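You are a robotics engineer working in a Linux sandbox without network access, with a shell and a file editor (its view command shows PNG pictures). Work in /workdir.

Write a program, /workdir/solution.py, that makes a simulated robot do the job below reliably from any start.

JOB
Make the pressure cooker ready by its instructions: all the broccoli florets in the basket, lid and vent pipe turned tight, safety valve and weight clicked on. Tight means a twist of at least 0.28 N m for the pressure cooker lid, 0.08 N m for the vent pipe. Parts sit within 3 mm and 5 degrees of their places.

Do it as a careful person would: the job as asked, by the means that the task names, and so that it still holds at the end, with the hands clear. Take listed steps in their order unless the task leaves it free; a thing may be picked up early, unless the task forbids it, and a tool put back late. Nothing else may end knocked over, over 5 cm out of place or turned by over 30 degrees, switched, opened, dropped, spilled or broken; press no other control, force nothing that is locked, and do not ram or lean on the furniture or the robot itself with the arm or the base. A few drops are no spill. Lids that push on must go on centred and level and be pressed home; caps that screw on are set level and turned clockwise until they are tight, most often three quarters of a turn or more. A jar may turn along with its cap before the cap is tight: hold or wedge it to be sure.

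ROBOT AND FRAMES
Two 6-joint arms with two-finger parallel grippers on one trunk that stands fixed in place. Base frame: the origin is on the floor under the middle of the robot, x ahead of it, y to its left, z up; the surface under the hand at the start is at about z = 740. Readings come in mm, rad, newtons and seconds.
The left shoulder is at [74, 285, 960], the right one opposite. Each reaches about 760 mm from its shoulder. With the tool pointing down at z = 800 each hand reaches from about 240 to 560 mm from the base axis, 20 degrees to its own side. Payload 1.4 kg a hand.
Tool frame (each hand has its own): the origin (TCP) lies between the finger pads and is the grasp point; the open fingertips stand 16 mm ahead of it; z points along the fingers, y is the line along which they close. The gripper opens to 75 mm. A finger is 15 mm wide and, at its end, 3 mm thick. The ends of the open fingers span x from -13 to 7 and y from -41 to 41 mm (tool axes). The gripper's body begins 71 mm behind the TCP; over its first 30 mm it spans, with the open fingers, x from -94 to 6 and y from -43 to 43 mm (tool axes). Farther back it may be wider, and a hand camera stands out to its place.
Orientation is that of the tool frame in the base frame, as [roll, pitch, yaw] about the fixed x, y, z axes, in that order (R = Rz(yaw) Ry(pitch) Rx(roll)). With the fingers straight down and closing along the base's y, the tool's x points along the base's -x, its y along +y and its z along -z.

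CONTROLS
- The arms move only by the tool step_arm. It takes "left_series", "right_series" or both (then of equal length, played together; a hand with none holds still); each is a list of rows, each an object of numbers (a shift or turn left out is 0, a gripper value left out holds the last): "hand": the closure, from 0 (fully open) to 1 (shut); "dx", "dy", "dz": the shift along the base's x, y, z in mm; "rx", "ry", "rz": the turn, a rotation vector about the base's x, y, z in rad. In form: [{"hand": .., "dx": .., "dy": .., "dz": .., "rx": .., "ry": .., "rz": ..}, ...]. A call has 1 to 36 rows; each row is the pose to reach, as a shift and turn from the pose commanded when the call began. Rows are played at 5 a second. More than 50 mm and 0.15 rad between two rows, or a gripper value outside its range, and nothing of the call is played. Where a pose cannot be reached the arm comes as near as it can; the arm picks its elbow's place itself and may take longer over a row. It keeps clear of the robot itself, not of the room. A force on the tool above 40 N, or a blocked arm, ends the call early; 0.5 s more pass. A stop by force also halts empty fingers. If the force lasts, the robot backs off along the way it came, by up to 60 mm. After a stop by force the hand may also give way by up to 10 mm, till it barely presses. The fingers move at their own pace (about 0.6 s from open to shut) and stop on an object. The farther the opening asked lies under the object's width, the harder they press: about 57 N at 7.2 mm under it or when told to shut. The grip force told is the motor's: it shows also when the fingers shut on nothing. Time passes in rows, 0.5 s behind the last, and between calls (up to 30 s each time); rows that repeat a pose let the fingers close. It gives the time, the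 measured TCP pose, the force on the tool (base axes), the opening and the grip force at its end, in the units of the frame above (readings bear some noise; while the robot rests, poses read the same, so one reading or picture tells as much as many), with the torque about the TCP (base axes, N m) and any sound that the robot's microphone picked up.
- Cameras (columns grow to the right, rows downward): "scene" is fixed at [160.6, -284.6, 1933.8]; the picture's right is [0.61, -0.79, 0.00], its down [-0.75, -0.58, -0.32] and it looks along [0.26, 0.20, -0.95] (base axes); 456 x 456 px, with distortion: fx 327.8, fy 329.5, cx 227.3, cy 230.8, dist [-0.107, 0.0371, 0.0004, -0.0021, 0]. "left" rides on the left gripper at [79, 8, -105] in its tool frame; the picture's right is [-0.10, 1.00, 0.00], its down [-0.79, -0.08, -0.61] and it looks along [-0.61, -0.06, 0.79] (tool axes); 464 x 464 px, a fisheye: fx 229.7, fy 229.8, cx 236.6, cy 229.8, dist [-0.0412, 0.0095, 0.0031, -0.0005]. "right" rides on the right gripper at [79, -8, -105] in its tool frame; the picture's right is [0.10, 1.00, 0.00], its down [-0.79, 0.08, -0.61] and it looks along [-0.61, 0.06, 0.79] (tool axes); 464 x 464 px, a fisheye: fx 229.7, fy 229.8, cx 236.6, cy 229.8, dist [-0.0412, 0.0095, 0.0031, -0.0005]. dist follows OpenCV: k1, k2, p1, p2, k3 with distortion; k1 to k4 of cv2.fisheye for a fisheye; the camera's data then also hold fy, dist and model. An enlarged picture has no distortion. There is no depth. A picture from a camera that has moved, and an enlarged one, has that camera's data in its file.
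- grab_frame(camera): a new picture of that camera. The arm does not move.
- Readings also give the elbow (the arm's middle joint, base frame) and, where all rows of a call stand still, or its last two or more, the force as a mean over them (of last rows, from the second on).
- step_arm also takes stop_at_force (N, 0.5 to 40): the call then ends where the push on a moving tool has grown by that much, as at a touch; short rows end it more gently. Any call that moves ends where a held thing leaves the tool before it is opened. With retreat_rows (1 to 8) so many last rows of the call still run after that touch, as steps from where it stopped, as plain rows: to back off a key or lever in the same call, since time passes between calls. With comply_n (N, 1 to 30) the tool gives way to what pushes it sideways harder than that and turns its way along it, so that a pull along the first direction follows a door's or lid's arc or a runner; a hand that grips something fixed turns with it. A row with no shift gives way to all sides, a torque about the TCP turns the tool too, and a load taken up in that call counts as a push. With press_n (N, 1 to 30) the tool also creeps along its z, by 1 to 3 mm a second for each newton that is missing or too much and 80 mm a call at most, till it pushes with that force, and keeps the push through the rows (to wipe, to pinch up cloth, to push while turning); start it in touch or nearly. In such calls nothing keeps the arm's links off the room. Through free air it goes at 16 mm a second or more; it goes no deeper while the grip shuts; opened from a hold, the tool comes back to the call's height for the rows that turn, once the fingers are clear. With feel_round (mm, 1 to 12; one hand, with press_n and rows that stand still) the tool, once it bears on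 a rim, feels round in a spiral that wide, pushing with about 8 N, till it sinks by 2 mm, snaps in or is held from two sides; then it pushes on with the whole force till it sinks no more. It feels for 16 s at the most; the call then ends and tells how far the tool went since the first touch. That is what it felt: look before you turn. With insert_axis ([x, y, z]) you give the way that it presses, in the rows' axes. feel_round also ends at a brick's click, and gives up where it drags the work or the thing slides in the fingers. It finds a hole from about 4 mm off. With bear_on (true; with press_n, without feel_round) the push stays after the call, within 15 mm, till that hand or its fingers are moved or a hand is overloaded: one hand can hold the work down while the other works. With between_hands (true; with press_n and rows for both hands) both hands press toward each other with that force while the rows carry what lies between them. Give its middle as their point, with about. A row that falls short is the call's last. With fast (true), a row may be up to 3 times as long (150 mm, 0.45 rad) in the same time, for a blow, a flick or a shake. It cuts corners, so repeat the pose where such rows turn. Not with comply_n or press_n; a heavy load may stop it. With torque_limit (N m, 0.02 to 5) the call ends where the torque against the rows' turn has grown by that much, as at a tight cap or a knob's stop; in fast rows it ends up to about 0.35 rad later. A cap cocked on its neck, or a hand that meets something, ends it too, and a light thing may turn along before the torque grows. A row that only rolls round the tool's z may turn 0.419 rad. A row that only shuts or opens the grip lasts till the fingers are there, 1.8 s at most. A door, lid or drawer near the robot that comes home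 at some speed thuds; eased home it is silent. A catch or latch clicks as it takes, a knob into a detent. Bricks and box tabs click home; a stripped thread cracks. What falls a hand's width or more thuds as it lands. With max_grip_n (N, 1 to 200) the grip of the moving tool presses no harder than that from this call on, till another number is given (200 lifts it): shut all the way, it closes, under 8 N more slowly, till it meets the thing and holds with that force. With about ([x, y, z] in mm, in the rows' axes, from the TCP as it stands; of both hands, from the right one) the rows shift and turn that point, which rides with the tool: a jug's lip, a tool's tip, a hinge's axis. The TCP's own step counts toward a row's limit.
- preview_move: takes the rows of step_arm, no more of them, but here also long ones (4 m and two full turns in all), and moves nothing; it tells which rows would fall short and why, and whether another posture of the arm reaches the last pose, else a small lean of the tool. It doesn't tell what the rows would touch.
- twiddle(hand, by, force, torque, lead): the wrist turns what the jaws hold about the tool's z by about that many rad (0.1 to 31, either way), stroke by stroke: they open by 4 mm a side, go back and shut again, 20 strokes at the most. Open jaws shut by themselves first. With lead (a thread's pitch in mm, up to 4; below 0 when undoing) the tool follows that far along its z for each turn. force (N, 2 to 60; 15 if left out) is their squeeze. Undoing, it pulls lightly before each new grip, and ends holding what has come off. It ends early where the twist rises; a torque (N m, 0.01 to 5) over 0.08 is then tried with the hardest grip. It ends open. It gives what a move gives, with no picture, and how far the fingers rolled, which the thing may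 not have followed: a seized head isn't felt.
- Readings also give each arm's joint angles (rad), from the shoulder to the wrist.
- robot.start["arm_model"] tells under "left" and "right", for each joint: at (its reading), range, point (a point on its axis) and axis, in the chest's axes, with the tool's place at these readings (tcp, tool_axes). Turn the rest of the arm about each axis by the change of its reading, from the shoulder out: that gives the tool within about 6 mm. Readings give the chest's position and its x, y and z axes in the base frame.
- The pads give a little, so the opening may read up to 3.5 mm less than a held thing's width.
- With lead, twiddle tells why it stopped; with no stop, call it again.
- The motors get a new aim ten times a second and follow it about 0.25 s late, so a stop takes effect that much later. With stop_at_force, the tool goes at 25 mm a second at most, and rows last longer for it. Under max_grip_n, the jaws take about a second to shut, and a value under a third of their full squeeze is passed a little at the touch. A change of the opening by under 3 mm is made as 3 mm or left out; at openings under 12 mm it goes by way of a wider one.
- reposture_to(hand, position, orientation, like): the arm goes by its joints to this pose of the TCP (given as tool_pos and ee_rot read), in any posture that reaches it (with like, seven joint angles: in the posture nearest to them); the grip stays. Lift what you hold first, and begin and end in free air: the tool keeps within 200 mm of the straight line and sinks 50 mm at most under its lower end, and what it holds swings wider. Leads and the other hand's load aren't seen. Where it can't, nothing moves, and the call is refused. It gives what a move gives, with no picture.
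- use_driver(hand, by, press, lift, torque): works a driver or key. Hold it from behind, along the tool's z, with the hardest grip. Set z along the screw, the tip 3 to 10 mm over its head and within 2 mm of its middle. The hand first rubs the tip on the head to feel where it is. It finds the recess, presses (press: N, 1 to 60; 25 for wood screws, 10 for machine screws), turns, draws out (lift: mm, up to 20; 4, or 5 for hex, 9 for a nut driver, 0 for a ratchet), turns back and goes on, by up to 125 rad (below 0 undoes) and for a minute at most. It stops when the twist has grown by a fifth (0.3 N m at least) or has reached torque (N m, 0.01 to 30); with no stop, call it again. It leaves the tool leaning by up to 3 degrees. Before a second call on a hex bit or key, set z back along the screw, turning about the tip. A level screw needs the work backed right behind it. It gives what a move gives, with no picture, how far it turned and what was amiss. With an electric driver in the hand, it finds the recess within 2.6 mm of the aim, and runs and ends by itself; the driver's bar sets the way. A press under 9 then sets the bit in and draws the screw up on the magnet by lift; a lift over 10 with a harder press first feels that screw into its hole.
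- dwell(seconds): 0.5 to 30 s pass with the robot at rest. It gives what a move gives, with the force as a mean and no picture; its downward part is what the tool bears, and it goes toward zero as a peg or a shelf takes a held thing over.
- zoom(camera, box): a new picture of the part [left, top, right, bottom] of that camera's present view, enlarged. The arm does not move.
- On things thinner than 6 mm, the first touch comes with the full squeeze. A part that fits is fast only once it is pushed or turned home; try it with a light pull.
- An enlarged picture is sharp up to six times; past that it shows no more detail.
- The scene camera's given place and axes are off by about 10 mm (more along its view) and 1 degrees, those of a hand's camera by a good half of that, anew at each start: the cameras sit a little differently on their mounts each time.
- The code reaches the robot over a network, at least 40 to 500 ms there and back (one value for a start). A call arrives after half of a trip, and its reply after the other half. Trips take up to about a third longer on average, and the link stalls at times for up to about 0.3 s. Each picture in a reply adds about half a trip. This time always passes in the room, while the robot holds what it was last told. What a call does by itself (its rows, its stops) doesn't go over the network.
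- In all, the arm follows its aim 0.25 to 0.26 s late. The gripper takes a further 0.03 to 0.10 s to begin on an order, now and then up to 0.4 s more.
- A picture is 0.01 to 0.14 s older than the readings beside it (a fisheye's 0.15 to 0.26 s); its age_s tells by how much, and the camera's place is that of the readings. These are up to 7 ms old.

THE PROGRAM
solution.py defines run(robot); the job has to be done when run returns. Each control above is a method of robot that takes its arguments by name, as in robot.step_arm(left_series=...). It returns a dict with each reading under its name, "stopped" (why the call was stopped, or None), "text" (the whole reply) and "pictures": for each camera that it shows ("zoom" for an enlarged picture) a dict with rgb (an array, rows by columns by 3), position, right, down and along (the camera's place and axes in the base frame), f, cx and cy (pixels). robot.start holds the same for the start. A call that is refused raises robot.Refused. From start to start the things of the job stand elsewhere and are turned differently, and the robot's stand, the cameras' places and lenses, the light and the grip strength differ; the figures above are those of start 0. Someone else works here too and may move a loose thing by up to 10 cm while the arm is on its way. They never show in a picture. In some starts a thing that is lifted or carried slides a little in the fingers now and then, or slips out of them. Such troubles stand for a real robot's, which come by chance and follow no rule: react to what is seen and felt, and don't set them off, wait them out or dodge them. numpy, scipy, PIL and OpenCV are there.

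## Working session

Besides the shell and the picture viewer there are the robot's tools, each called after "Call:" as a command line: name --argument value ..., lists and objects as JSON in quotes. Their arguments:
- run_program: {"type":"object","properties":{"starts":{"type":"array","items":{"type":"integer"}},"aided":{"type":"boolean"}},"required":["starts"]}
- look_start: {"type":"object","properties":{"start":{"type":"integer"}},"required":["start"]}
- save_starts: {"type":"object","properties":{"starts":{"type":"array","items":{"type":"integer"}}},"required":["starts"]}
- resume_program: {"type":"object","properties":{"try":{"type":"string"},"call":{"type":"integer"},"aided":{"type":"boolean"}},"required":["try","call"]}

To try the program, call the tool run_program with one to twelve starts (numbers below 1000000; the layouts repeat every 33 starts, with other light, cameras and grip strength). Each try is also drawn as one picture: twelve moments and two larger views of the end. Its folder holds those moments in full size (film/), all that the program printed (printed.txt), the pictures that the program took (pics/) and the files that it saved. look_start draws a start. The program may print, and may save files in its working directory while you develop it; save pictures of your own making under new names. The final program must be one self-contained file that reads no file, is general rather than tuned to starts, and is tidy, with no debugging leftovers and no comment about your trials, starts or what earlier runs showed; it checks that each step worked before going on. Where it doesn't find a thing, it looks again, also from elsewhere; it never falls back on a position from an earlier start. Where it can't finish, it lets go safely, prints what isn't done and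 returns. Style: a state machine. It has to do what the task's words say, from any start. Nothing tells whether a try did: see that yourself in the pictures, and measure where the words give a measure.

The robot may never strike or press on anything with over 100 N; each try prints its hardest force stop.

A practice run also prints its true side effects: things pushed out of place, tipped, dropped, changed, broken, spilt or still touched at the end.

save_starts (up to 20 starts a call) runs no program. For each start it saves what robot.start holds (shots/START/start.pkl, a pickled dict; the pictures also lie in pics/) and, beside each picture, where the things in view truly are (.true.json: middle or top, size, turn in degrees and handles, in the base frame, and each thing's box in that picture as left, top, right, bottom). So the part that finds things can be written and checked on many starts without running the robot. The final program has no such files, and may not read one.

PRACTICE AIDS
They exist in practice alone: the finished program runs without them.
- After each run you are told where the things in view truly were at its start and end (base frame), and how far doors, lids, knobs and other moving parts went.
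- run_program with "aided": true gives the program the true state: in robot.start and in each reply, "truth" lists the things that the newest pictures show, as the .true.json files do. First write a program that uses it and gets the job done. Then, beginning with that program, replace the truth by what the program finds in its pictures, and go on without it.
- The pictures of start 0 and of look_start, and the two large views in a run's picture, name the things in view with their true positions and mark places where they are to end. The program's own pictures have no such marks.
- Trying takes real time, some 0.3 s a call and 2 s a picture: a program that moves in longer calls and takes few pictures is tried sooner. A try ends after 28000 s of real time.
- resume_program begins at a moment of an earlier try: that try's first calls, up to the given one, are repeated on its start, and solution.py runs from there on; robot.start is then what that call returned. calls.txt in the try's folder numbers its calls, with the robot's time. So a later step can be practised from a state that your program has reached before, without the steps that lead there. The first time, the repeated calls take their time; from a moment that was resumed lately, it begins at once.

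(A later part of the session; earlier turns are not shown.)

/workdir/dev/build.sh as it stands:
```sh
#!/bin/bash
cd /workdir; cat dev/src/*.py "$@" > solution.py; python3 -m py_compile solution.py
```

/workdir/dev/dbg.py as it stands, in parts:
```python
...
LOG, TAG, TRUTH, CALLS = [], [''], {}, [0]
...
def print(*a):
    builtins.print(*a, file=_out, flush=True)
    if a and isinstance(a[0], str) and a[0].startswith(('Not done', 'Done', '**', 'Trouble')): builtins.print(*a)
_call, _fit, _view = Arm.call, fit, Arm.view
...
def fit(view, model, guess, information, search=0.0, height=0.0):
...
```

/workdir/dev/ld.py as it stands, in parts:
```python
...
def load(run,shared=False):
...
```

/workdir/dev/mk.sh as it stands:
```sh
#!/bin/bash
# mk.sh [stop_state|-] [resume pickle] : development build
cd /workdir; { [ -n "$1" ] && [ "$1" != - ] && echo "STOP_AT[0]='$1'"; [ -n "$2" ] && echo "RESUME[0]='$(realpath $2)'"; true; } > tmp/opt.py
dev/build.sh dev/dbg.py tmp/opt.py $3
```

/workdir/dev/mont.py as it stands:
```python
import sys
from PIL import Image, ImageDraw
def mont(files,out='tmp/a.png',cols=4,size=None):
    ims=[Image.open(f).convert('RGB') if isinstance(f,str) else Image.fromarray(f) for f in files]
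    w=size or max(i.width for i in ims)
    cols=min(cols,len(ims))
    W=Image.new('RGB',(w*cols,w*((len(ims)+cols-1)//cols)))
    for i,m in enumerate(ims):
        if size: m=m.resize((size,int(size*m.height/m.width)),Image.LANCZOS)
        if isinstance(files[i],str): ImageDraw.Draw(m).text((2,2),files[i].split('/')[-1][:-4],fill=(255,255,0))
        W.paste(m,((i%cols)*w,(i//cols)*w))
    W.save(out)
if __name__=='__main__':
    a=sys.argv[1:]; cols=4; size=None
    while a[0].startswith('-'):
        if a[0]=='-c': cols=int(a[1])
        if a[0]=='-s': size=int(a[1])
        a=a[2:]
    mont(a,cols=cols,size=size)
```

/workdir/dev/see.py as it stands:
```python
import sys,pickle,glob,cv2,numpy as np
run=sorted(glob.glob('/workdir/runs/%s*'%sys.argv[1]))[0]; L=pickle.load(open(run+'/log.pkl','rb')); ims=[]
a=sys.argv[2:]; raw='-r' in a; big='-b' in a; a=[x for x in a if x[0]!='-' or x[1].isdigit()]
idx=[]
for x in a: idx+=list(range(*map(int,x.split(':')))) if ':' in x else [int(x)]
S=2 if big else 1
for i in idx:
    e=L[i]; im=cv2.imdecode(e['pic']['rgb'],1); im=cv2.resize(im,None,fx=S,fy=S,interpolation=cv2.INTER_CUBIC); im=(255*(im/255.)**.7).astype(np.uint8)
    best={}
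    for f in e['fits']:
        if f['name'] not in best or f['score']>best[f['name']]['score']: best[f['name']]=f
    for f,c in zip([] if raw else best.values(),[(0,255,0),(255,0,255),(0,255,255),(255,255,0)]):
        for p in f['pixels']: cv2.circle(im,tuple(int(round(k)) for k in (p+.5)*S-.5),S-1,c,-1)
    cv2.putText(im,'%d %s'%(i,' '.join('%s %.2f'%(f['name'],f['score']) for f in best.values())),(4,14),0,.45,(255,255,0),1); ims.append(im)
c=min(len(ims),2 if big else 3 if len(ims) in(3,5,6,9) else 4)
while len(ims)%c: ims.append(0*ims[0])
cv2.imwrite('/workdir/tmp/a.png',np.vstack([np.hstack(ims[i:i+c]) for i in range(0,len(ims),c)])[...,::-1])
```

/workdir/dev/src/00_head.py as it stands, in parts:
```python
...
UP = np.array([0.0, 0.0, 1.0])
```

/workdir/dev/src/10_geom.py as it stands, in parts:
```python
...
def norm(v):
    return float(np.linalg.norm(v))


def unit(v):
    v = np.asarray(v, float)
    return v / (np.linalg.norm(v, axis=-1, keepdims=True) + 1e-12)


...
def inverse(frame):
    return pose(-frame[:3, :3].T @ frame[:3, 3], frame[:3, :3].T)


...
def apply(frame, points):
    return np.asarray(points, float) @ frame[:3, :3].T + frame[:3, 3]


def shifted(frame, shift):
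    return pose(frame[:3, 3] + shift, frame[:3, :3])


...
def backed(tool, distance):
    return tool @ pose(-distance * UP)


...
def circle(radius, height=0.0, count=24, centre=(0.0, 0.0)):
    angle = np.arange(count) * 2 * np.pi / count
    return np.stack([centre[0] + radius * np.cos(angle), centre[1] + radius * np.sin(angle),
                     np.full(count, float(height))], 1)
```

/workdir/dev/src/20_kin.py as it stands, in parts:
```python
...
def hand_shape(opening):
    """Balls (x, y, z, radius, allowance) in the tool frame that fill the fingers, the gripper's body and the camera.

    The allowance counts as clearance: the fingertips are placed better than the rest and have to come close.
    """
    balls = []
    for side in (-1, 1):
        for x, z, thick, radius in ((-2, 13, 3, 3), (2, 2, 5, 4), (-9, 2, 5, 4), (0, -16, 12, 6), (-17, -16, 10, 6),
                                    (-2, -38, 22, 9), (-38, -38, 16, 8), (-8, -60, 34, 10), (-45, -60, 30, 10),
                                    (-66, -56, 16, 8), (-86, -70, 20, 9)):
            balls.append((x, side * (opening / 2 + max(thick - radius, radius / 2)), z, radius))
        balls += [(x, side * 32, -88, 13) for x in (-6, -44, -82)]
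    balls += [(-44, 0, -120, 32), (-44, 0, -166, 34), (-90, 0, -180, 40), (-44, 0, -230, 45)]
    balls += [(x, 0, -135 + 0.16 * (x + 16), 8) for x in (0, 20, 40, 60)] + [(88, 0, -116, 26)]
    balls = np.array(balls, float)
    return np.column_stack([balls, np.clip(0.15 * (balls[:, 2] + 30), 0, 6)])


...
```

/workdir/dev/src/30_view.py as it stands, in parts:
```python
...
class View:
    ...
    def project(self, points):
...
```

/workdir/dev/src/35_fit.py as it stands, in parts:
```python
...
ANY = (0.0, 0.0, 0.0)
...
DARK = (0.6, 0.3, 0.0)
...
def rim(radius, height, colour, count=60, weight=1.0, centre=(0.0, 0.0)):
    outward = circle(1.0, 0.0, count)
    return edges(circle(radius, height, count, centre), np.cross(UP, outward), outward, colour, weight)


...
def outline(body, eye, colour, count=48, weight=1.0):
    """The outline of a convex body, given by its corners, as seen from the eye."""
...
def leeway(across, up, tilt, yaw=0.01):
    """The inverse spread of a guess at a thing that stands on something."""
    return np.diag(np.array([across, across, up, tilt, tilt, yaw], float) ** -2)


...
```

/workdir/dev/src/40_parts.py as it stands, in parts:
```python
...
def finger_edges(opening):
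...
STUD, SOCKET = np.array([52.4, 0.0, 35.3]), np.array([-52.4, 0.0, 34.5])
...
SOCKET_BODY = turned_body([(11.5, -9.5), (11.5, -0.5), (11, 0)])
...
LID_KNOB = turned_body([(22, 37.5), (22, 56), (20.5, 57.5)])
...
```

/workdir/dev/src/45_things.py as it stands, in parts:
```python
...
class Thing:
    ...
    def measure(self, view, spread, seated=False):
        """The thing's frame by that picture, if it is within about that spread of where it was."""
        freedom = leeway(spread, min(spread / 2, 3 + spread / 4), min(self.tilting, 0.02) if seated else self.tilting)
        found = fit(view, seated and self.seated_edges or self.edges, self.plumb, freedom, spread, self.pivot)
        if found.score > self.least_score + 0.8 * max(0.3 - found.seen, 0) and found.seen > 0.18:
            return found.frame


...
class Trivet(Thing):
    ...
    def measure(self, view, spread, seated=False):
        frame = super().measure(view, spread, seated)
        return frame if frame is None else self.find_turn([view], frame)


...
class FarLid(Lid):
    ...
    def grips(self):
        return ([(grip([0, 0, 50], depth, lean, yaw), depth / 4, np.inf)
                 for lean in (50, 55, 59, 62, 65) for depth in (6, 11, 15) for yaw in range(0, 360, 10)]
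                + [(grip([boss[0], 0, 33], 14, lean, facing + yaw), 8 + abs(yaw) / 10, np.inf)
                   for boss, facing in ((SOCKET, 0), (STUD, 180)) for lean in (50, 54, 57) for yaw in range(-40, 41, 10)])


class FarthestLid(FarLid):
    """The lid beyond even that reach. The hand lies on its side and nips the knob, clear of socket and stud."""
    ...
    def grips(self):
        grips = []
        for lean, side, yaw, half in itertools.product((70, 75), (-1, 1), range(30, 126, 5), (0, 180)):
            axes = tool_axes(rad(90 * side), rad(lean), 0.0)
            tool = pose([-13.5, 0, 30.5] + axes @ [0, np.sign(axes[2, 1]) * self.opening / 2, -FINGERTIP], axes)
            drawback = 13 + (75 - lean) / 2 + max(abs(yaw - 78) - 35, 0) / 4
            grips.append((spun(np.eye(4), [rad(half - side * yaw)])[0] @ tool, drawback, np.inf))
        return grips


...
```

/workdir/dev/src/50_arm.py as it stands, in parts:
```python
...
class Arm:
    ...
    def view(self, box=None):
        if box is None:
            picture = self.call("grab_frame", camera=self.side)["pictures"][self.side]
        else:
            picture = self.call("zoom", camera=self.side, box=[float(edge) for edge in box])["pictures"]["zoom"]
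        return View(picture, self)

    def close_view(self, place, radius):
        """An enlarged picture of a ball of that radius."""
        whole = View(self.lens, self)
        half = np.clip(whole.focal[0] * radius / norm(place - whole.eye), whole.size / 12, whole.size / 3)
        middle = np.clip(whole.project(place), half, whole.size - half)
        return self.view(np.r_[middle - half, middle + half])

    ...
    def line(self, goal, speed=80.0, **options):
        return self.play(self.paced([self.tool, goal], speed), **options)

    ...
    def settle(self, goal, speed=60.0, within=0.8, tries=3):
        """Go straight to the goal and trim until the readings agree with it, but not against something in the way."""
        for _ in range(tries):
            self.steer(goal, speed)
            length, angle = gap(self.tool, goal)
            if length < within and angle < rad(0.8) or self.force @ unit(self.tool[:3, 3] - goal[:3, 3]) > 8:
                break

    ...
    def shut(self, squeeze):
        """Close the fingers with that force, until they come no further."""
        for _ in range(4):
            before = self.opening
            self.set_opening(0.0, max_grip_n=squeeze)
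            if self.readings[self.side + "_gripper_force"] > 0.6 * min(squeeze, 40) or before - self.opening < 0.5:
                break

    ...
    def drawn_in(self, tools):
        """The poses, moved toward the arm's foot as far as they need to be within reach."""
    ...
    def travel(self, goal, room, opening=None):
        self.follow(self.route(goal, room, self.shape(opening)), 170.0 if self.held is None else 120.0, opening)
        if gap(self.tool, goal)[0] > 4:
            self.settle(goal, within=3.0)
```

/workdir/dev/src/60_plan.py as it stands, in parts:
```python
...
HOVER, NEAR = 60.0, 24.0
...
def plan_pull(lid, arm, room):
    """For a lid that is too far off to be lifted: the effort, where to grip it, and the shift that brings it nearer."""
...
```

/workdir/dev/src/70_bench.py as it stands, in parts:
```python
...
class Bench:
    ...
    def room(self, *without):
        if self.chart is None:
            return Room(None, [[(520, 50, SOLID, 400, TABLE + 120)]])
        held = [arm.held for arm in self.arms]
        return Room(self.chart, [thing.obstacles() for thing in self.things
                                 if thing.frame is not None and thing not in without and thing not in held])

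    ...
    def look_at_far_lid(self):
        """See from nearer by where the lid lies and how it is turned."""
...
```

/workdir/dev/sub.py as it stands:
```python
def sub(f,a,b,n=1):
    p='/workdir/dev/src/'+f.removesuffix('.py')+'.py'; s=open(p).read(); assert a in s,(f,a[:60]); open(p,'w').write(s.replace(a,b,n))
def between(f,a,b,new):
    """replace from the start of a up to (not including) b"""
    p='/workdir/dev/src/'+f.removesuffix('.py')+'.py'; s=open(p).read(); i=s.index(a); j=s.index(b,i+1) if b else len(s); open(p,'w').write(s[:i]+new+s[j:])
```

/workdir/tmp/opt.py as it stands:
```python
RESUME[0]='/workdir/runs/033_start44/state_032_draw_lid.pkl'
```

```bash
cd /workdir && cut -c1-200 runs/034_start44/debug.txt; python3 dev/see.py 034_start44 3 4 5 6 -r
```

```text
   resume gap 0.3741657386774792
   #0 lid s0.58 v1.00 at [805.1 469.1 737.9] tilt [0.2 0.3] d [10.7  3.8 -2.1] true [790.0, 476.0, 769.0] y52 t0 err [15.2 -6.8 -2.1]
   far lid [805.1 469.1 737.9] 48.99968566286568
   pull FarthestLid 28.28107650895566 10.081230235852559 14.874052239680623 [-111.6  -46.9   -0. ] [75.   3.6 91. ] [-21.   12.1  52. ]
   #1 far_lid s0.62 v0.89 at [811.5 481.8 740.2] tilt [-0.2 -0.8] d [ 6.4 12.7  2.3] true [790.0, 476.0, 769.0] y52 t0 err [21.4  5.4  0.2]
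   #2 far_lid s0.56 v0.88 at [809.7 480.2 742.9] tilt [-0.1 -1. ] d [-1.6 -0.7  3. ] true [790.0, 476.0, 769.0] y52 t0 err [19.7  3.8  2.9]
   before #3 tool [787.1 470.9 797.6] post [76.3  3.2 89.9] F [-5.8 -1.7  3.9] open 35.7 [([802.0, 479.0, 769.0], 52.0, 0)]
   shut 23.6 force 55.3 moved [-1.1 -0.5 -1.7] F [ 4.6  0.7 -0.3]
   shut #4 tool [786.  470.5 795.9] post [76.1  3.3 89.8] F [ 4.6  0.7 -0.3] open 23.6 [([802.0, 479.0, 769.0], 52.0, 0)]
   pull 5 #5 tool [782.  469.7 795.7] post [76.2  3.3 90.1] F [3.9 1.6 0.2] open 21.1 [([801.0, 479.0, 769.0], 52.0, 0)]
   !! stopped left stopped in row 5 (left hand): the held thing left the tool; the commanded pose is now the measured one
   pull 10 #6 tool [776.1 465.8 785.7] post [74.4  3.1 89.8] F [ 0.3  0.4 -0.1] open 0.0 [([805.0, 480.0, 769.0], 52.0, 0)]
```

View /workdir/tmp/a.png

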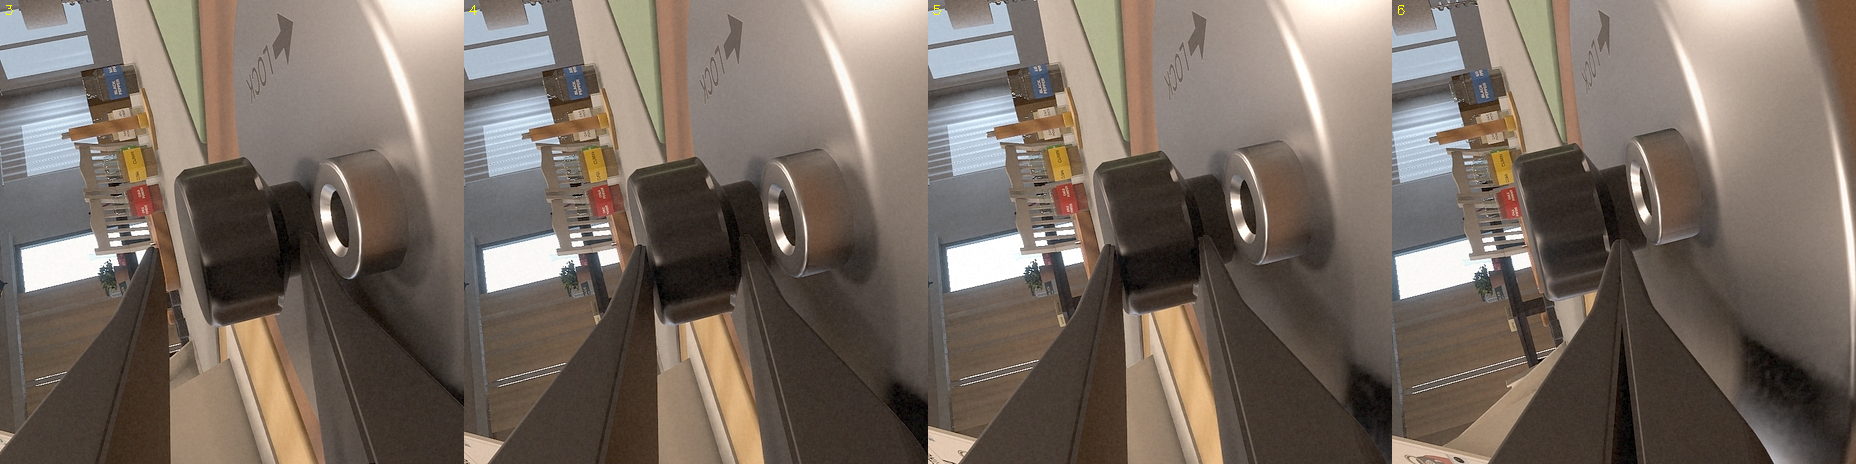

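```bash
cd /workdir && cat > tmp/m4.py <<'EOF'
exec(open('dev/ld.py').read())
L=load('034_start44')
fr=L[2]['fits'][-1]['frame']; job=None
def model(eye):
    S=SOCKET_BODY+SOCKET
    return np.vstack([outline(LID_KNOB,eye,DARK),outline(S,eye,ANY),rim(7,34.5,ANY,30,centre=SOCKET[:2])])
ims=[]
for i in (3,4,5):
    v=L[i]['v']; g=shifted(fr,[12,3,0])
    f=fit(v,model,g,leeway(6,4,.01,.06),8,40); 
    loc=inverse(f.frame)@v.tool
    print(i,round(f.score,2),f.place,'tool in lid',loc[:3,3],'r',norm(loc[:2,3]).__round__(1))
    tips=apply(loc,[(x,s*v.opening/2,16.8) for s in(-1,1) for x in(-4.6,6.6)]); print(np.c_[tips,np.hypot(tips[:,0],tips[:,1])])
    im=cv2.resize(v.rgb,None,fx=2,fy=2,interpolation=cv2.INTER_CUBIC); im=np.clip((im/255.)**.6*255,0,255).astype(np.uint8)
    def draw(p,c):
        for u in v.project(p): cv2.circle(im,tuple(np.round(2*u+.5).astype(int)),1,c,-1)
    draw(apply(f.frame,model(apply(inverse(f.frame),v.eye))[:,:3]),(0,255,0))
    draw(apply(v.tool,finger_edges(v.opening)[:,:3]),(255,0,0))
    draw(apply(f.frame,circle(13,25,40)),(0,255,255)); draw(apply(f.frame,circle(13,34,40)),(255,255,0))
    ims.append(im[150:800,200:900])
cv2.imwrite('tmp/a.png',np.hstack(ims[:2])[:,:,::-1])
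EOF
python3 tmp/m4.py
```

```text
3 0.59 [814.13 484.13 744.36] tool in lid [-26.62  13.36  53.4 ] r 29.8
[[ -6.76   6.25  66.72   9.21]
 [-12.74  -3.22  66.71  13.14]
 [-13.97  10.83  32.06  17.68]
 [-19.95   1.36  32.05  19.99]]
4 0.55 [814.69 484.26 745.37] tool in lid [-28.17  14.2   50.7 ] r 31.6
[[ -9.51   7.88  58.06  12.35]
 [-15.46  -1.6   58.03  15.55]
 [-14.34  11.    35.17  18.07]
 [-20.3    1.51  35.14  20.36]]
5 0.52 [814.87 485.4  743.91] tool in lid [-32.21  16.46  51.88] r 36.2
[[-13.8   10.34  58.06  17.25]
 [-19.76   0.86  58.09  19.78]
 [-18.14  13.    37.58  22.31]
 [-24.1    3.51  37.61  24.35]]
```

View /workdir/tmp/a.png

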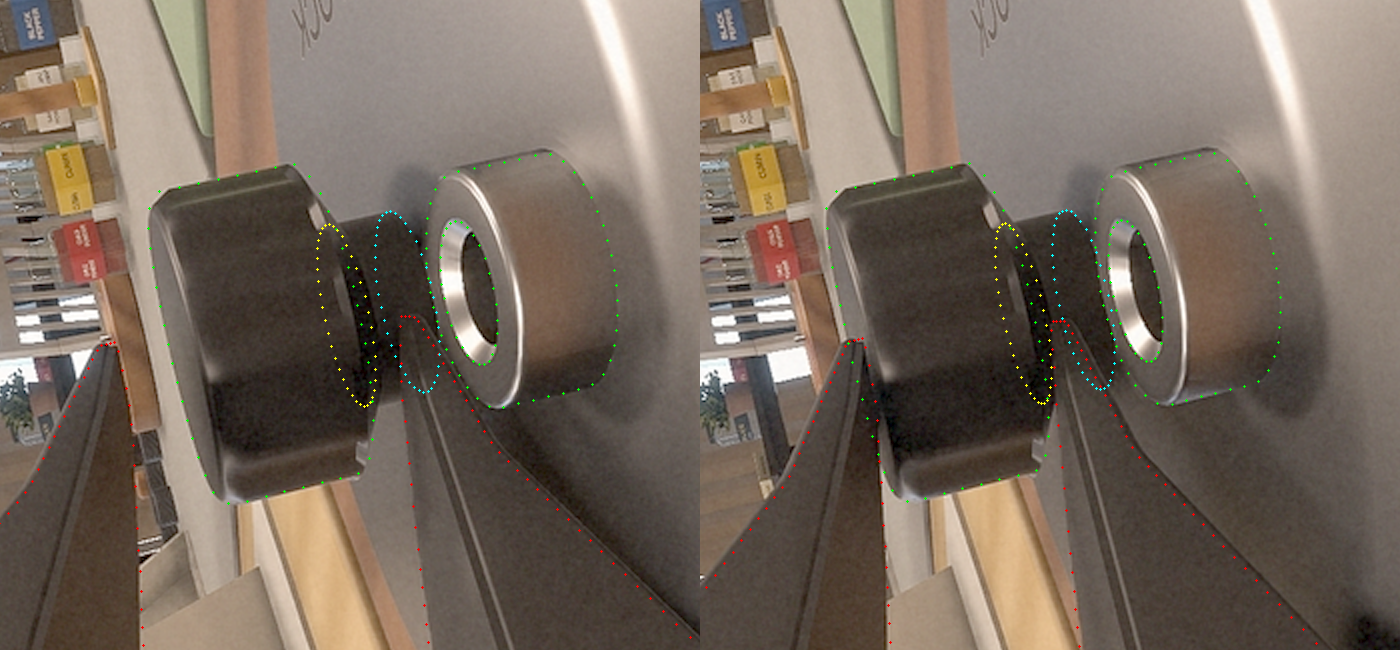

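```bash
cd /workdir && cat > dev/e13.py <<'EOF'
def carry_out(job, state):
    arm = job.left; TAG[0] = 'test'
    for a in job.arms: a.at_limit = False
    job.look_at_far_lid()
    lid = FarthestLid(); lid.frame = job.lid.frame
    cost, tool, shift = plan_pull(lid, arm, job.room(job.lid))
    local = inverse(lid.plumb) @ tool
    def knob(eye):
        return np.vstack([outline(LID_KNOB, eye, DARK), outline(SOCKET_BODY + SOCKET, eye, ANY), rim(7, 34.5, ANY, 30, centre=SOCKET[:2])])
    def look(tag):
        v = arm.view(); f = lid.measure(v, 8)
        if f is not None: lid.frame = f
        z = arm.close_view(apply(lid.frame, [-15, 0, 40]), 55)
        g = _fit(z, knob, lid.plumb, leeway(6, 4, .01, .06), 8, 40)
        t = [t for t in LOG[-1]['truth'] or [] if t['name'].endswith('lid')]
        out = []
        for fr in (lid.frame, g.frame):
            tips = apply(inverse(fr) @ arm.tool, [(1, s * arm.opening / 2, 16.8) for s in (-1, 1)]); tip = tips[tips[:, 2].argmin()]
            out.append('r %.1f z %.1f' % (norm(tip[:2]), tip[2]))
        print('  ', tag, '#%d' % z.index, 'tool', arm.tool[:3, 3], out, 'F', arm.force, 'open %.1f' % arm.opening, [(x['centre'], x['yaw'], x['tilt']) for x in t])
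    arm.travel(arm.drawn_in(backed(tool, HOVER)), job.room(), lid.opening); look('hover')
    ahead = unit(tool[:3, 2] * [1, 1, 0])
    arm.settle(shifted(lid.plumb @ local, -22 * ahead + 1 * UP), 20); look('near')
    arm.settle(shifted(lid.plumb @ local, -14 * ahead - 1 * UP), 20); look('14')
    for k in range(5):
        want = lid.plumb @ local
        arm.line(shifted(arm.tool, 3.5 * ahead + (want[2, 3] - 1.5 - arm.tool[2, 3]) * .6 * UP), 10); look('step')
    arm.shut(60); look('shut')
    a = arm.tool
    for k in (4, 8, 16, 30, 50):
        ok = arm.line(shifted(a, -ahead * k), 16.0); look('pull %d' % k)
        if not ok: break
EOF
dev/mk.sh - runs/033_start44/state_032_draw_lid.pkl dev/e13.py
```

```text
(no output)
```

Call:
resume_program --try "033_start44" --call 32 --aided true

```text
start 44: the program ran to its end; ended at 115 s after 40 calls; force stops 0; side effects: none; picture: runs/035_start44/film.png
truly, at the start (base frame, mm): pressure cooker pot middle [620.0, 60.0, 797.0], turned -90.0 degrees; steamer trivet middle [554.0, 275.0, 752.0], turned -93.0 degrees; steamer basket middle [474.0, -146.0, 777.0], turned -90.0 degrees; broccoli floret middle [430.0, 135.0, 768.0], turned -90.0 degrees; broccoli floret middle [430.0, 60.0, 769.0], turned -90.0 degrees; broccoli floret middle [430.0, -15.0, 768.0], turned -90.0 degrees; sealing ring middle [653.0, -333.0, 759.0], turned -84.0 degrees; pressure cooker lid middle [790.0, 476.0, 769.0], turned 52.0 degrees; safety valve middle [513.0, 461.0, 750.0], turned 28.0 degrees; vent pipe middle [445.0, -260.0, 748.0], turned 116.0 degrees; pressure weight middle [456.0, -341.0, 756.0], turned -167.0 degrees; valve holder middle [460.0, 410.0, 744.0], turned -90.0 degrees
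truly, at the end (base frame, mm): pressure cooker pot middle [620.0, 60.0, 797.0], turned -90.0 degrees; steamer trivet middle [554.0, 275.0, 752.0], turned -93.0 degrees; steamer basket middle [474.0, -146.0, 777.0], turned -90.0 degrees; broccoli floret middle [430.0, 135.0, 768.0], turned -90.0 degrees; broccoli floret middle [430.0, 60.0, 769.0], turned -90.0 degrees; broccoli floret middle [430.0, -15.0, 768.0], turned -90.0 degrees; sealing ring middle [653.0, -333.0, 759.0], turned -84.0 degrees; pressure cooker lid middle [809.0, 482.0, 769.0], turned 53.0 degrees; vent pipe middle [445.0, -260.0, 748.0], turned 116.0 degrees; pressure weight middle [456.0, -341.0, 756.0], turned -167.0 degrees; valve holder middle [460.0, 410.0, 744.0], turned -90.0 degrees
```

```bash
cd /workdir && grep -v '^   #' runs/035_start44/debug.txt | cut -c1-200
```

```text
   resume gap 0.17320508075689428
   far lid [805.5 469.6 738.3] 48.9997350524826
   pull FarthestLid 28.438004869411884 9.686761109532426 15.297140715537012 [-111.5  -46.9   -0. ] [75.   3.6 91. ] [-21.   12.1  52. ]
   hover #2 tool [728.9 443.5 804.8] ['r 78.1 z 43.6', 'r 76.5 z 43.6'] F [-4.1 -1.5  2.8] open 35.9 [([790.0, 476.0, 769.0], 52.0, 0)]
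   near #4 tool [766.  466.  793.5] ['r 33.4 z 28.8', 'r 33.1 z 29.5'] F [ 2.5  0.7 -1. ] open 35.9 [([790.0, 476.0, 769.0], 52.0, 0)]
   14 #6 tool [772.7 469.6 794.8] ['r 24.9 z 29.3', 'r 25.2 z 29.9'] F [1.9 0.1 0.9] open 35.9 [([791.0, 476.0, 769.0], 52.0, 0)]
   step #8 tool [776.  470.5 795.5] ['r 20.7 z 30.2', 'r 21.6 z 30.7'] F [-7.1 -2.2  4.3] open 35.7 [([791.0, 476.0, 769.0], 52.0, 0)]
   step #10 tool [780.2 471.3 797.3] ['r 16.6 z 30.7', 'r 17.4 z 31.2'] F [-5.5 -0.7  3.1] open 35.9 [([792.0, 477.0, 769.0], 52.0, 0)]
   step #12 tool [783.7 472.1 798.2] ['r 16.4 z 31.0', 'r 17.6 z 31.6'] F [-5.3 -0.9  3.2] open 35.7 [([797.0, 478.0, 769.0], 52.0, 0)]
   step #14 tool [787.5 473.  799.3] ['r 16.5 z 31.3', 'r 17.5 z 31.8'] F [-5.7 -1.   5. ] open 35.7 [([802.0, 479.0, 769.0], 52.0, 0)]
   step #16 tool [791.  474.7 800.8] ['r 16.6 z 31.6', 'r 17.4 z 32.0'] F [-6.  -1.6  5.3] open 35.7 [([807.0, 481.0, 769.0], 53.0, 0)]
   shut 23.6 force 55.0 moved [-0.3  0.3 -2. ] F [4.2 1.  1. ]
   shut #18 tool [790.7 475.  798.8] ['r 17.4 z 35.2', 'r 17.9 z 35.2'] F [4.2 1.  1. ] open 23.6 [([808.0, 481.0, 769.0], 53.0, 0)]
   pull 4 #20 tool [787.3 474.7 798.4] ['r 20.0 z 36.6', 'r 20.4 z 36.6'] F [5.6 1.2 0.3] open 22.2 [([806.0, 480.0, 769.0], 52.0, 0)]
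   !! stopped left stopped in row 6 (left hand): the held thing left the tool; the commanded pose is now the measured one
   pull 8 #22 tool [780.8 470.4 790.4] ['r 24.0 z 34.6', 'r 23.6 z 39.8'] F [ 2.1  0.4 -0.9] open 0.0 [([809.0, 482.0, 769.0], 53.0, 0)]
```

```bash
cd /workdir; grep -n 'trivet s' runs/033_start67/debug.txt | head -12 | cut -c1-150; python3 dev/see.py 033_start67 $(grep 'trivet s' runs/033_start67/debug.txt | sed 's/^ *#\([0-9]*\).*/\1/' | uniq | head -4) -r
```

```text
14:   #24 trivet s0.73 v0.84 at [486.4 205.9 737.3] tilt [-0.1 -0.3] d [ 3.2 -4.2 -2.7] true [479.0, 215.0, 752.0] y-69 t0 err [ 7.4 -9.2 -2.2]
15:   #25 trivet s0.64 v0.74 at [486.4 206.  737.9] tilt [-0.5 -0.3] d [ 0.1 -0.3  0.5] true [479.0, 215.0, 752.0] y-69 t0 err [ 7.3 -9.  -1.6]
17:   #26 trivet s0.56 v0.64 at [486.8 205.2 767.1] tilt [ 0.1 -0.2] d [ 1.3 -0.8  0.2] true [480.0, 213.0, 780.0] y-69 t0 err [ 6.8 -7.9 -0.4]
18:   #26 trivet s0.57 v0.63 at [487.1 205.2 767.3] tilt [-0.9 -0.4] d [ 0.2 -0.5 -1.7] true [480.0, 213.0, 780.0] y-69 t0 err [ 6.9 -7.9 -0.2]
19:   #26 trivet s0.56 v0.65 at [485.6 205.5 766.8] tilt [ 3.  -0.1] d [ 1.7 -0.8  2. ] true [480.0, 213.0, 780.0] y-69 t0 err [ 6.3 -7.6 -0.7]
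20:   #26 trivet s0.51 v0.65 at [483.9 206.2 764.4] tilt [ 5.6 -1.7] d [ 2.8 -0.5  2.3] true [480.0, 213.0, 780.0] y-69 t0 err [ 5.1 -7.2 -3.2]
21:   #27 trivet s0.57 v0.64 at [498.7 536.7 766.9] tilt [-0.6  0.5] d [-0.1  0.2 -0.7] true [489.0, 544.0, 779.0] y-20 t2 err [ 9.5 -7.2  0.4]
22:   #27 trivet s0.58 v0.63 at [499.  536.9 766.8] tilt [-1.  0.] d [-0.8 -0.5 -2.9] true [489.0, 544.0, 779.0] y-20 t2 err [ 9.8 -7.1  0.3]
23:   #27 trivet s0.58 v0.64 at [497.8 535.8 766.5] tilt [3.1 1.3] d [0.4 0.3 1.1] true [489.0, 544.0, 779.0] y-20 t2 err [ 9.5 -8.  -0. ]
24:   #27 trivet s0.48 v0.66 at [496.3 534.3 763.5] tilt [5.8 4.1] d [0.9 0.7 1. ] true [489.0, 544.0, 779.0] y-20 t2 err [ 8.5 -8.8 -3.1]
32:   #31 trivet s0.71 v0.82 at [498.8 539.6 739.2] tilt [ 0.4 -0.1] d [-0.2  2.6 -0.8] true [490.0, 543.0, 752.0] y-19 t0 err [ 8.9 -3.4 -0.3]
33:   #32 trivet s0.62 v0.78 at [498.8 539.7 740. ] tilt [-0.5 -0.4] d [-0.2  0.   0.6] true [490.0, 543.0, 752.0] y-19 t0 err [ 8.7 -3.4  0.5]
```

View /workdir/tmp/a.png

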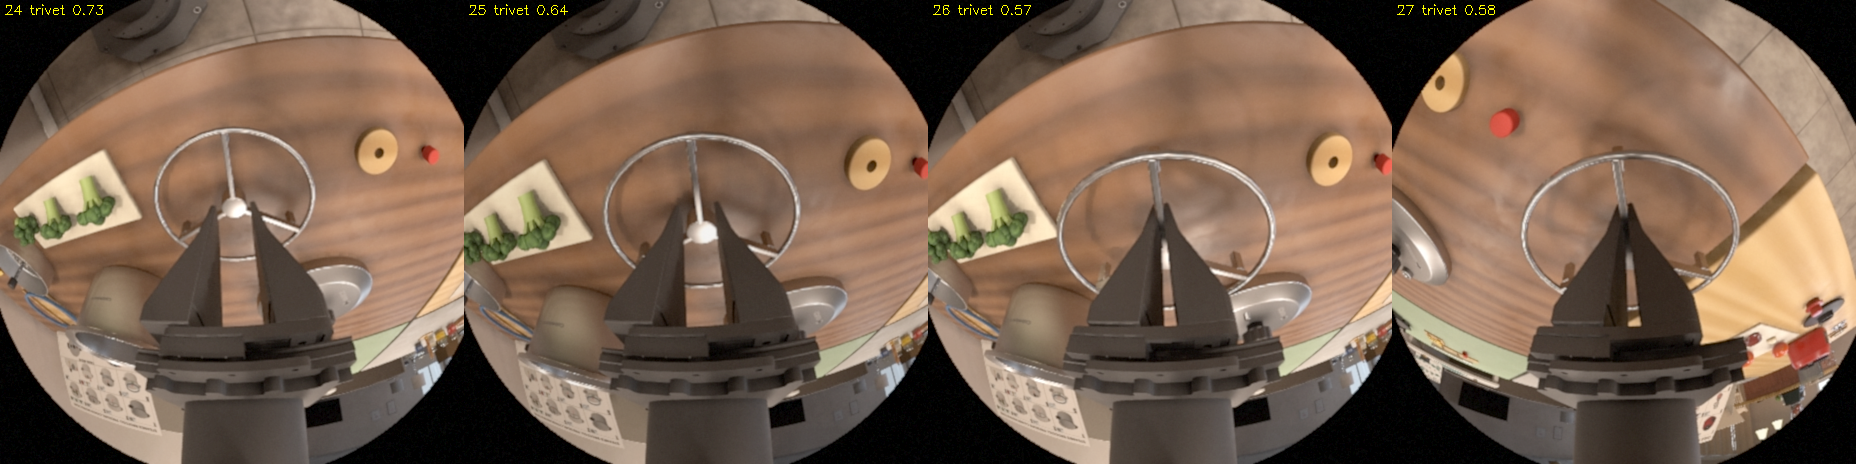

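```bash
cd /workdir && cat > tmp/ed.py <<'EOF'
import sys; sys.path.insert(0,'/workdir/dev')
from sub import *
sub('20_kin','+ [(88, 0, -116, 26)]','+ [(88, y, -116, 21) for y in (-11, 11)]')
sub('45_things','for lean in (50, 54, 57) for yaw','for lean in (52, 57, 60) for yaw')
sub('45_things','for lean in (50, 55, 59, 62, 65)','for lean in (50, 55, 59, 63, 67)')
sub('45_things','[-13.5, 0, 30.5]','[-16.5, 0, 30.5]')
sub('45_things','drawback = 13 + ','drawback = 25 + ')
EOF
python3 tmp/ed.py; dev/mk.sh clear_way
```

```text
(no output)
```

Call:
run_program --starts '[44,77]' --aided true

```text
start 44: the program ran to its end; ended at 191 s after 83 calls; force stops 0; side effects: none; picture: runs/036_start44/film.png
truly, at the start (base frame, mm): pressure cooker pot middle [620.0, 60.0, 797.0], turned -90.0 degrees; steamer trivet middle [554.0, 275.0, 752.0], turned -93.0 degrees; steamer basket middle [474.0, -146.0, 777.0], turned -90.0 degrees; broccoli floret middle [430.0, 135.0, 768.0], turned -90.0 degrees; broccoli floret middle [430.0, 60.0, 769.0], turned -90.0 degrees; broccoli floret middle [430.0, -15.0, 768.0], turned -90.0 degrees; sealing ring middle [653.0, -333.0, 759.0], turned -84.0 degrees; pressure cooker lid middle [790.0, 476.0, 769.0], turned 52.0 degrees; safety valve middle [513.0, 461.0, 750.0], turned 28.0 degrees; vent pipe middle [445.0, -260.0, 748.0], turned 116.0 degrees; pressure weight middle [456.0, -341.0, 756.0], turned -167.0 degrees; valve holder middle [460.0, 410.0, 744.0], turned -90.0 degrees
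truly, at the end (base frame, mm): pressure cooker pot middle [620.0, 60.0, 797.0], turned -90.0 degrees; steamer trivet middle [554.0, 275.0, 752.0], turned -93.0 degrees; steamer basket middle [474.0, -146.0, 777.0], turned -90.0 degrees; broccoli floret middle [430.0, 135.0, 768.0], turned -90.0 degrees; broccoli floret middle [430.0, 60.0, 769.0], turned -90.0 degrees; broccoli floret middle [430.0, -15.0, 768.0], turned -90.0 degrees; sealing ring middle [653.0, -333.0, 759.0], turned -84.0 degrees; pressure cooker lid middle [810.0, 482.0, 769.0], turned 53.0 degrees; vent pipe middle [445.0, -260.0, 748.0], turned 116.0 degrees; pressure weight middle [456.0, -341.0, 756.0], turned -167.0 degrees; valve holder middle [460.0, 410.0, 744.0], turned -90.0 degrees
Trouble: the lid is out of reach.
Trouble: the lid is out of reach.
Trouble: the lid is out of reach.
Trouble: the lid is out of reach.
Not done: trivet in the pot, basket on the trivet, florets in the basket, sealing ring on the pot, lid on the pot, lid turned tight, vent pipe turned tight, safety valve clicked on, weight clicked on

start 77: the program ran to its end; ended at 116 s after 56 calls; force stops 0; side effects: none; picture: runs/036_start77/film.png
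truly, at the start (base frame, mm): pressure cooker pot middle [620.0, 60.0, 797.0], turned -90.0 degrees; steamer trivet middle [554.0, 275.0, 752.0], turned -93.0 degrees; steamer basket middle [474.0, -146.0, 777.0], turned -90.0 degrees; broccoli floret middle [430.0, 135.0, 768.0], turned -90.0 degrees; broccoli floret middle [430.0, 60.0, 769.0], turned -90.0 degrees; broccoli floret middle [430.0, -15.0, 768.0], turned -90.0 degrees; sealing ring middle [653.0, -333.0, 759.0], turned -84.0 degrees; pressure cooker lid middle [790.0, 476.0, 769.0], turned 52.0 degrees; safety valve middle [513.0, 461.0, 750.0], turned 28.0 degrees; vent pipe middle [445.0, -260.0, 748.0], turned 116.0 degrees; pressure weight middle [456.0, -341.0, 756.0], turned -167.0 degrees; valve holder middle [460.0, 410.0, 744.0], turned -90.0 degrees; cream prep board middle [435.0, 60.0, 744.0], turned -90.0 degrees
truly, at the end (base frame, mm): pressure cooker pot middle [620.0, 60.0, 797.0], turned -90.0 degrees; steamer trivet middle [554.0, 275.0, 752.0], turned -93.0 degrees; steamer basket middle [474.0, -146.0, 777.0], turned -90.0 degrees; broccoli floret middle [430.0, 135.0, 768.0], turned -90.0 degrees; broccoli floret middle [430.0, 60.0, 769.0], turned -90.0 degrees; broccoli floret middle [430.0, -15.0, 768.0], turned -90.0 degrees; sealing ring middle [653.0, -333.0, 759.0], turned -84.0 degrees; pressure cooker lid middle [672.0, 429.0, 769.0], turned 47.0 degrees; vent pipe middle [445.0, -260.0, 748.0], turned 116.0 degrees; pressure weight middle [456.0, -341.0, 756.0], turned -167.0 degrees; valve holder middle [460.0, 410.0, 744.0], turned -90.0 degrees; cream prep board middle [435.0, 60.0, 744.0], turned -90.0 degrees
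```

```bash
cd /workdir && for s in 44 77; do cut -c1-190 runs/036_start$s/debug.txt | head -32; done
```

```text
== look_around call 0 cpu 0
== draw_lid call 32 cpu 17
   #20 lid s0.58 v1.00 at [805.5 470.6 738.5] tilt [0.1 0.3] d [ 9.6  5.  -1.5] true [790.0, 476.0, 769.0] y52 t0 err [15.5 -5.3 -1.5]
   far lid [805.5 470.6 738.5] 48.999672199650284
   pull FarLid 33.93527913626123 0.21247609530468026 -0.6653002971346496 [-111.5  -47.1   -0. ] [60.  -1.5 -0.9] [-61.7   7.8  40. ]
   pull FarthestLid 39.01720641500298 12.489414808863273 15.532962832686394 [-101.6  -65.7   -0. ] [75.   3.5 90.9] [-23.6  13.6  52. ]
   #21 far_lid s0.43 v0.98 at [812.3 477.6 739.5] tilt [ 0.8 -0.7] d [6.8 6.9 1. ] true [790.0, 476.0, 769.0] y52 t0 err [22.7  1.2 -0.5]
   #22 far_lid s0.43 v0.89 at [805.4 479.2 746. ] tilt [ 0.6 -0.2] d [-7.1  2.2  6.1] true [790.0, 476.0, 769.0] y52 t0 err [15.7  3.1  6. ]
   #23 lid s0.58 v1.00 at [805.6 470.8 737.4] tilt [0.1 0.4] d [ 0.7 -7.2 -6.1] true [790.0, 476.0, 769.0] y52 t0 err [15.6 -5.  -2.6]
   far lid [805.6 470.8 737.4] 49.11622429695141
   pull FarLid inf -0.6956527569501532 -1.7669322055401153 [-26.7  13.7  -0. ] [60.  -1.4 -0.8] [-61.7   7.8  40. ]
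   pull FarthestLid 39.784341807983495 11.36576597720341 14.431330924298663 [-101.6  -65.7   -0. ] [75.   3.6 91. ] [-23.6  13.6  52. ]
   #24 far_lid s0.64 v0.90 at [810.4 480.1 738.8] tilt [-0.1 -0.6] d [4.8 9.2 1.4] true [790.0, 476.0, 769.0] y52 t0 err [20.3  3.9 -1.2]
   #25 far_lid s0.59 v0.87 at [808.2 477.6 740.3] tilt [ 0.1 -0.6] d [-1.4 -1.3  1.4] true [790.0, 476.0, 769.0] y52 t0 err [18.2  1.4  0.3]
   shut 23.6 force 55.3 moved [-0.4 -0.8 -1.9] F [-1.6  0.1  3.4]
   !! stopped left stopped in row 7 (left hand): the held thing left the tool; the commanded pose is now the measured one
   #26 far_lid s0.65 v1.00 at [818.9 477.9 740.1] tilt [ 0.1 -0.6] d [22.3  7.9  8.8] true [801.0, 479.0, 769.0] y52 t0 err [17.9 -1.4  0.1]
   #27 lid s0.57 v1.00 at [817.  471.2 735.4] tilt [0.1 0.3] d [-1.9 -6.1 -4.6] true [801.0, 479.0, 769.0] y52 t0 err [16.  -7.6 -4.6]
   far lid [817.  471.2 735.4] 49.03264086632858
   pull FarLid inf -117.9295301310948 35.44680388024199 [-26.7  13.7  -0. ] [41.8 30.4 29.5] [-4.6 -0.  53.9]
   pull FarthestLid 46.93450212567618 -0.9439681329213272 12.426654089725957 [-143.4  -32.4   -0. ] [75.   3.8 91. ] [-23.6  13.6  52. ]
   #28 far_lid s0.64 v0.90 at [820.4 481.2 738.9] tilt [-0.3 -0.3] d [ 3.4 10.   3.4] true [801.0, 479.0, 769.0] y52 t0 err [19.3  2.1 -1.1]
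   #29 far_lid s0.57 v0.88 at [817.5 480.8 743.9] tilt [-0.4 -0.6] d [-2.7 -0.1  4.9] true [801.0, 479.0, 769.0] y52 t0 err [16.3  1.5  3.9]
   shut 23.6 force 54.5 moved [-0.5  0.2 -3.1] F [-4.4 -1.1  2.6]
   !! stopped left stopped in row 9 (left hand): the held thing left the tool; the commanded pose is now the measured one
   #30 far_lid s0.65 v1.00 at [826.6 483.2 740.7] tilt [ 0.  -0.6] d [23.1  8.2  6.3] true [810.0, 482.0, 769.0] y53 t0 err [16.6  0.9  0.7]
   #31 lid s0.56 v1.00 at [826.7 474.4 736.3] tilt [-0.   0.3] d [ 0.2 -8.3 -4.2] true [810.0, 482.0, 769.0] y53 t0 err [16.7 -7.4 -3.7]
   far lid [826.7 474.4 736.3] 49.63765859303505
   pull FarLid inf -128.9543942814829 36.27295665115048 [-26.7  13.7  -0. ] [41.6 30.7 29.9] [-4.6 -0.  53.9]
   pull FarthestLid inf -220.44956204314906 20.205687257749105 [-26.7  13.7  -0. ] [ 24.3  68.  -26. ] [-22.  -12.7  52.9]
Trouble: the lid is out of reach.
== recover call 76 cpu 25
== look_around call 0 cpu 1
== draw_lid call 32 cpu 17
   #20 lid s0.57 v1.00 at [804.3 467.2 737.9] tilt [0.4 0.4] d [ 9.8  3.9 -2.1] true [790.0, 476.0, 769.0] y52 t0 err [14.5 -8.6 -2.1]
   far lid [804.3 467.2 737.9] 48.99993887461131
   pull FarLid 36.44354968202584 -6.505456592166979 2.612921759438688 [-105.4  -23.7   -0. ] [57.  -1.2 -0.8] [-61.4   7.5  40.6]
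   pull FarthestLid 37.89859757154006 14.86708662308962 14.848923714253033 [-111.6  -46.6   -0. ] [75.   3.8 91. ] [-23.6  13.6  52. ]
   #21 far_lid s0.46 v0.97 at [811.3 475.3 740.1] tilt [ 0.6 -0.1] d [6.9 8.  2.3] true [790.0, 476.0, 769.0] y52 t0 err [21.6 -0.7  0.1]
   #22 lid s0.56 v1.00 at [804.1 470.4 738.9] tilt [0.2 0.4] d [-7.4 -4.7 -1.2] true [790.0, 476.0, 769.0] y52 t0 err [14.2 -5.3 -1.1]
   far lid [804.1 470.4 738.9] 48.997497057949886
   pull FarLid 32.872016671064685 2.113345296450518 -0.3503913912865073 [-111.5  -47.1   -0. ] [60.  -1.6 -0.9] [-61.7   7.8  40. ]
   pull FarthestLid 38.05289785804424 14.388192053747275 15.847871738525896 [-101.6  -65.8   -0. ] [75.   3.5 90.9] [-23.6  13.6  52. ]
   #23 far_lid s0.45 v1.00 at [809.9 478.1 740.1] tilt [ 0.9 -0.6] d [5.7 7.5 1.3] true [790.0, 476.0, 769.0] y52 t0 err [20.3  1.8  0.1]
   #24 far_lid s0.46 v0.88 at [809.9 481.4 746. ] tilt [-0.3 -1. ] d [-0.1  3.9  5.9] true [790.0, 476.0, 769.0] y52 t0 err [19.8  4.8  6. ]
   shut 22.0 force 54.7 moved [ 2.3 -1.8  0.7] F [4.7 0.7 2.2]
   #25 far_lid s0.65 v1.00 at [690.1 428.9 739.5] tilt [ 0.3 -0.6] d [-7.1 -2.8 -1. ] true [672.0, 429.0, 769.0] y47 t0 err [18.2 -0.4 -0.5]
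== clear_way call 56 cpu 22
```

```bash
cd /workdir; python3 dev/see.py 036_start44 21 22 -b
```

```text
(no output)
```

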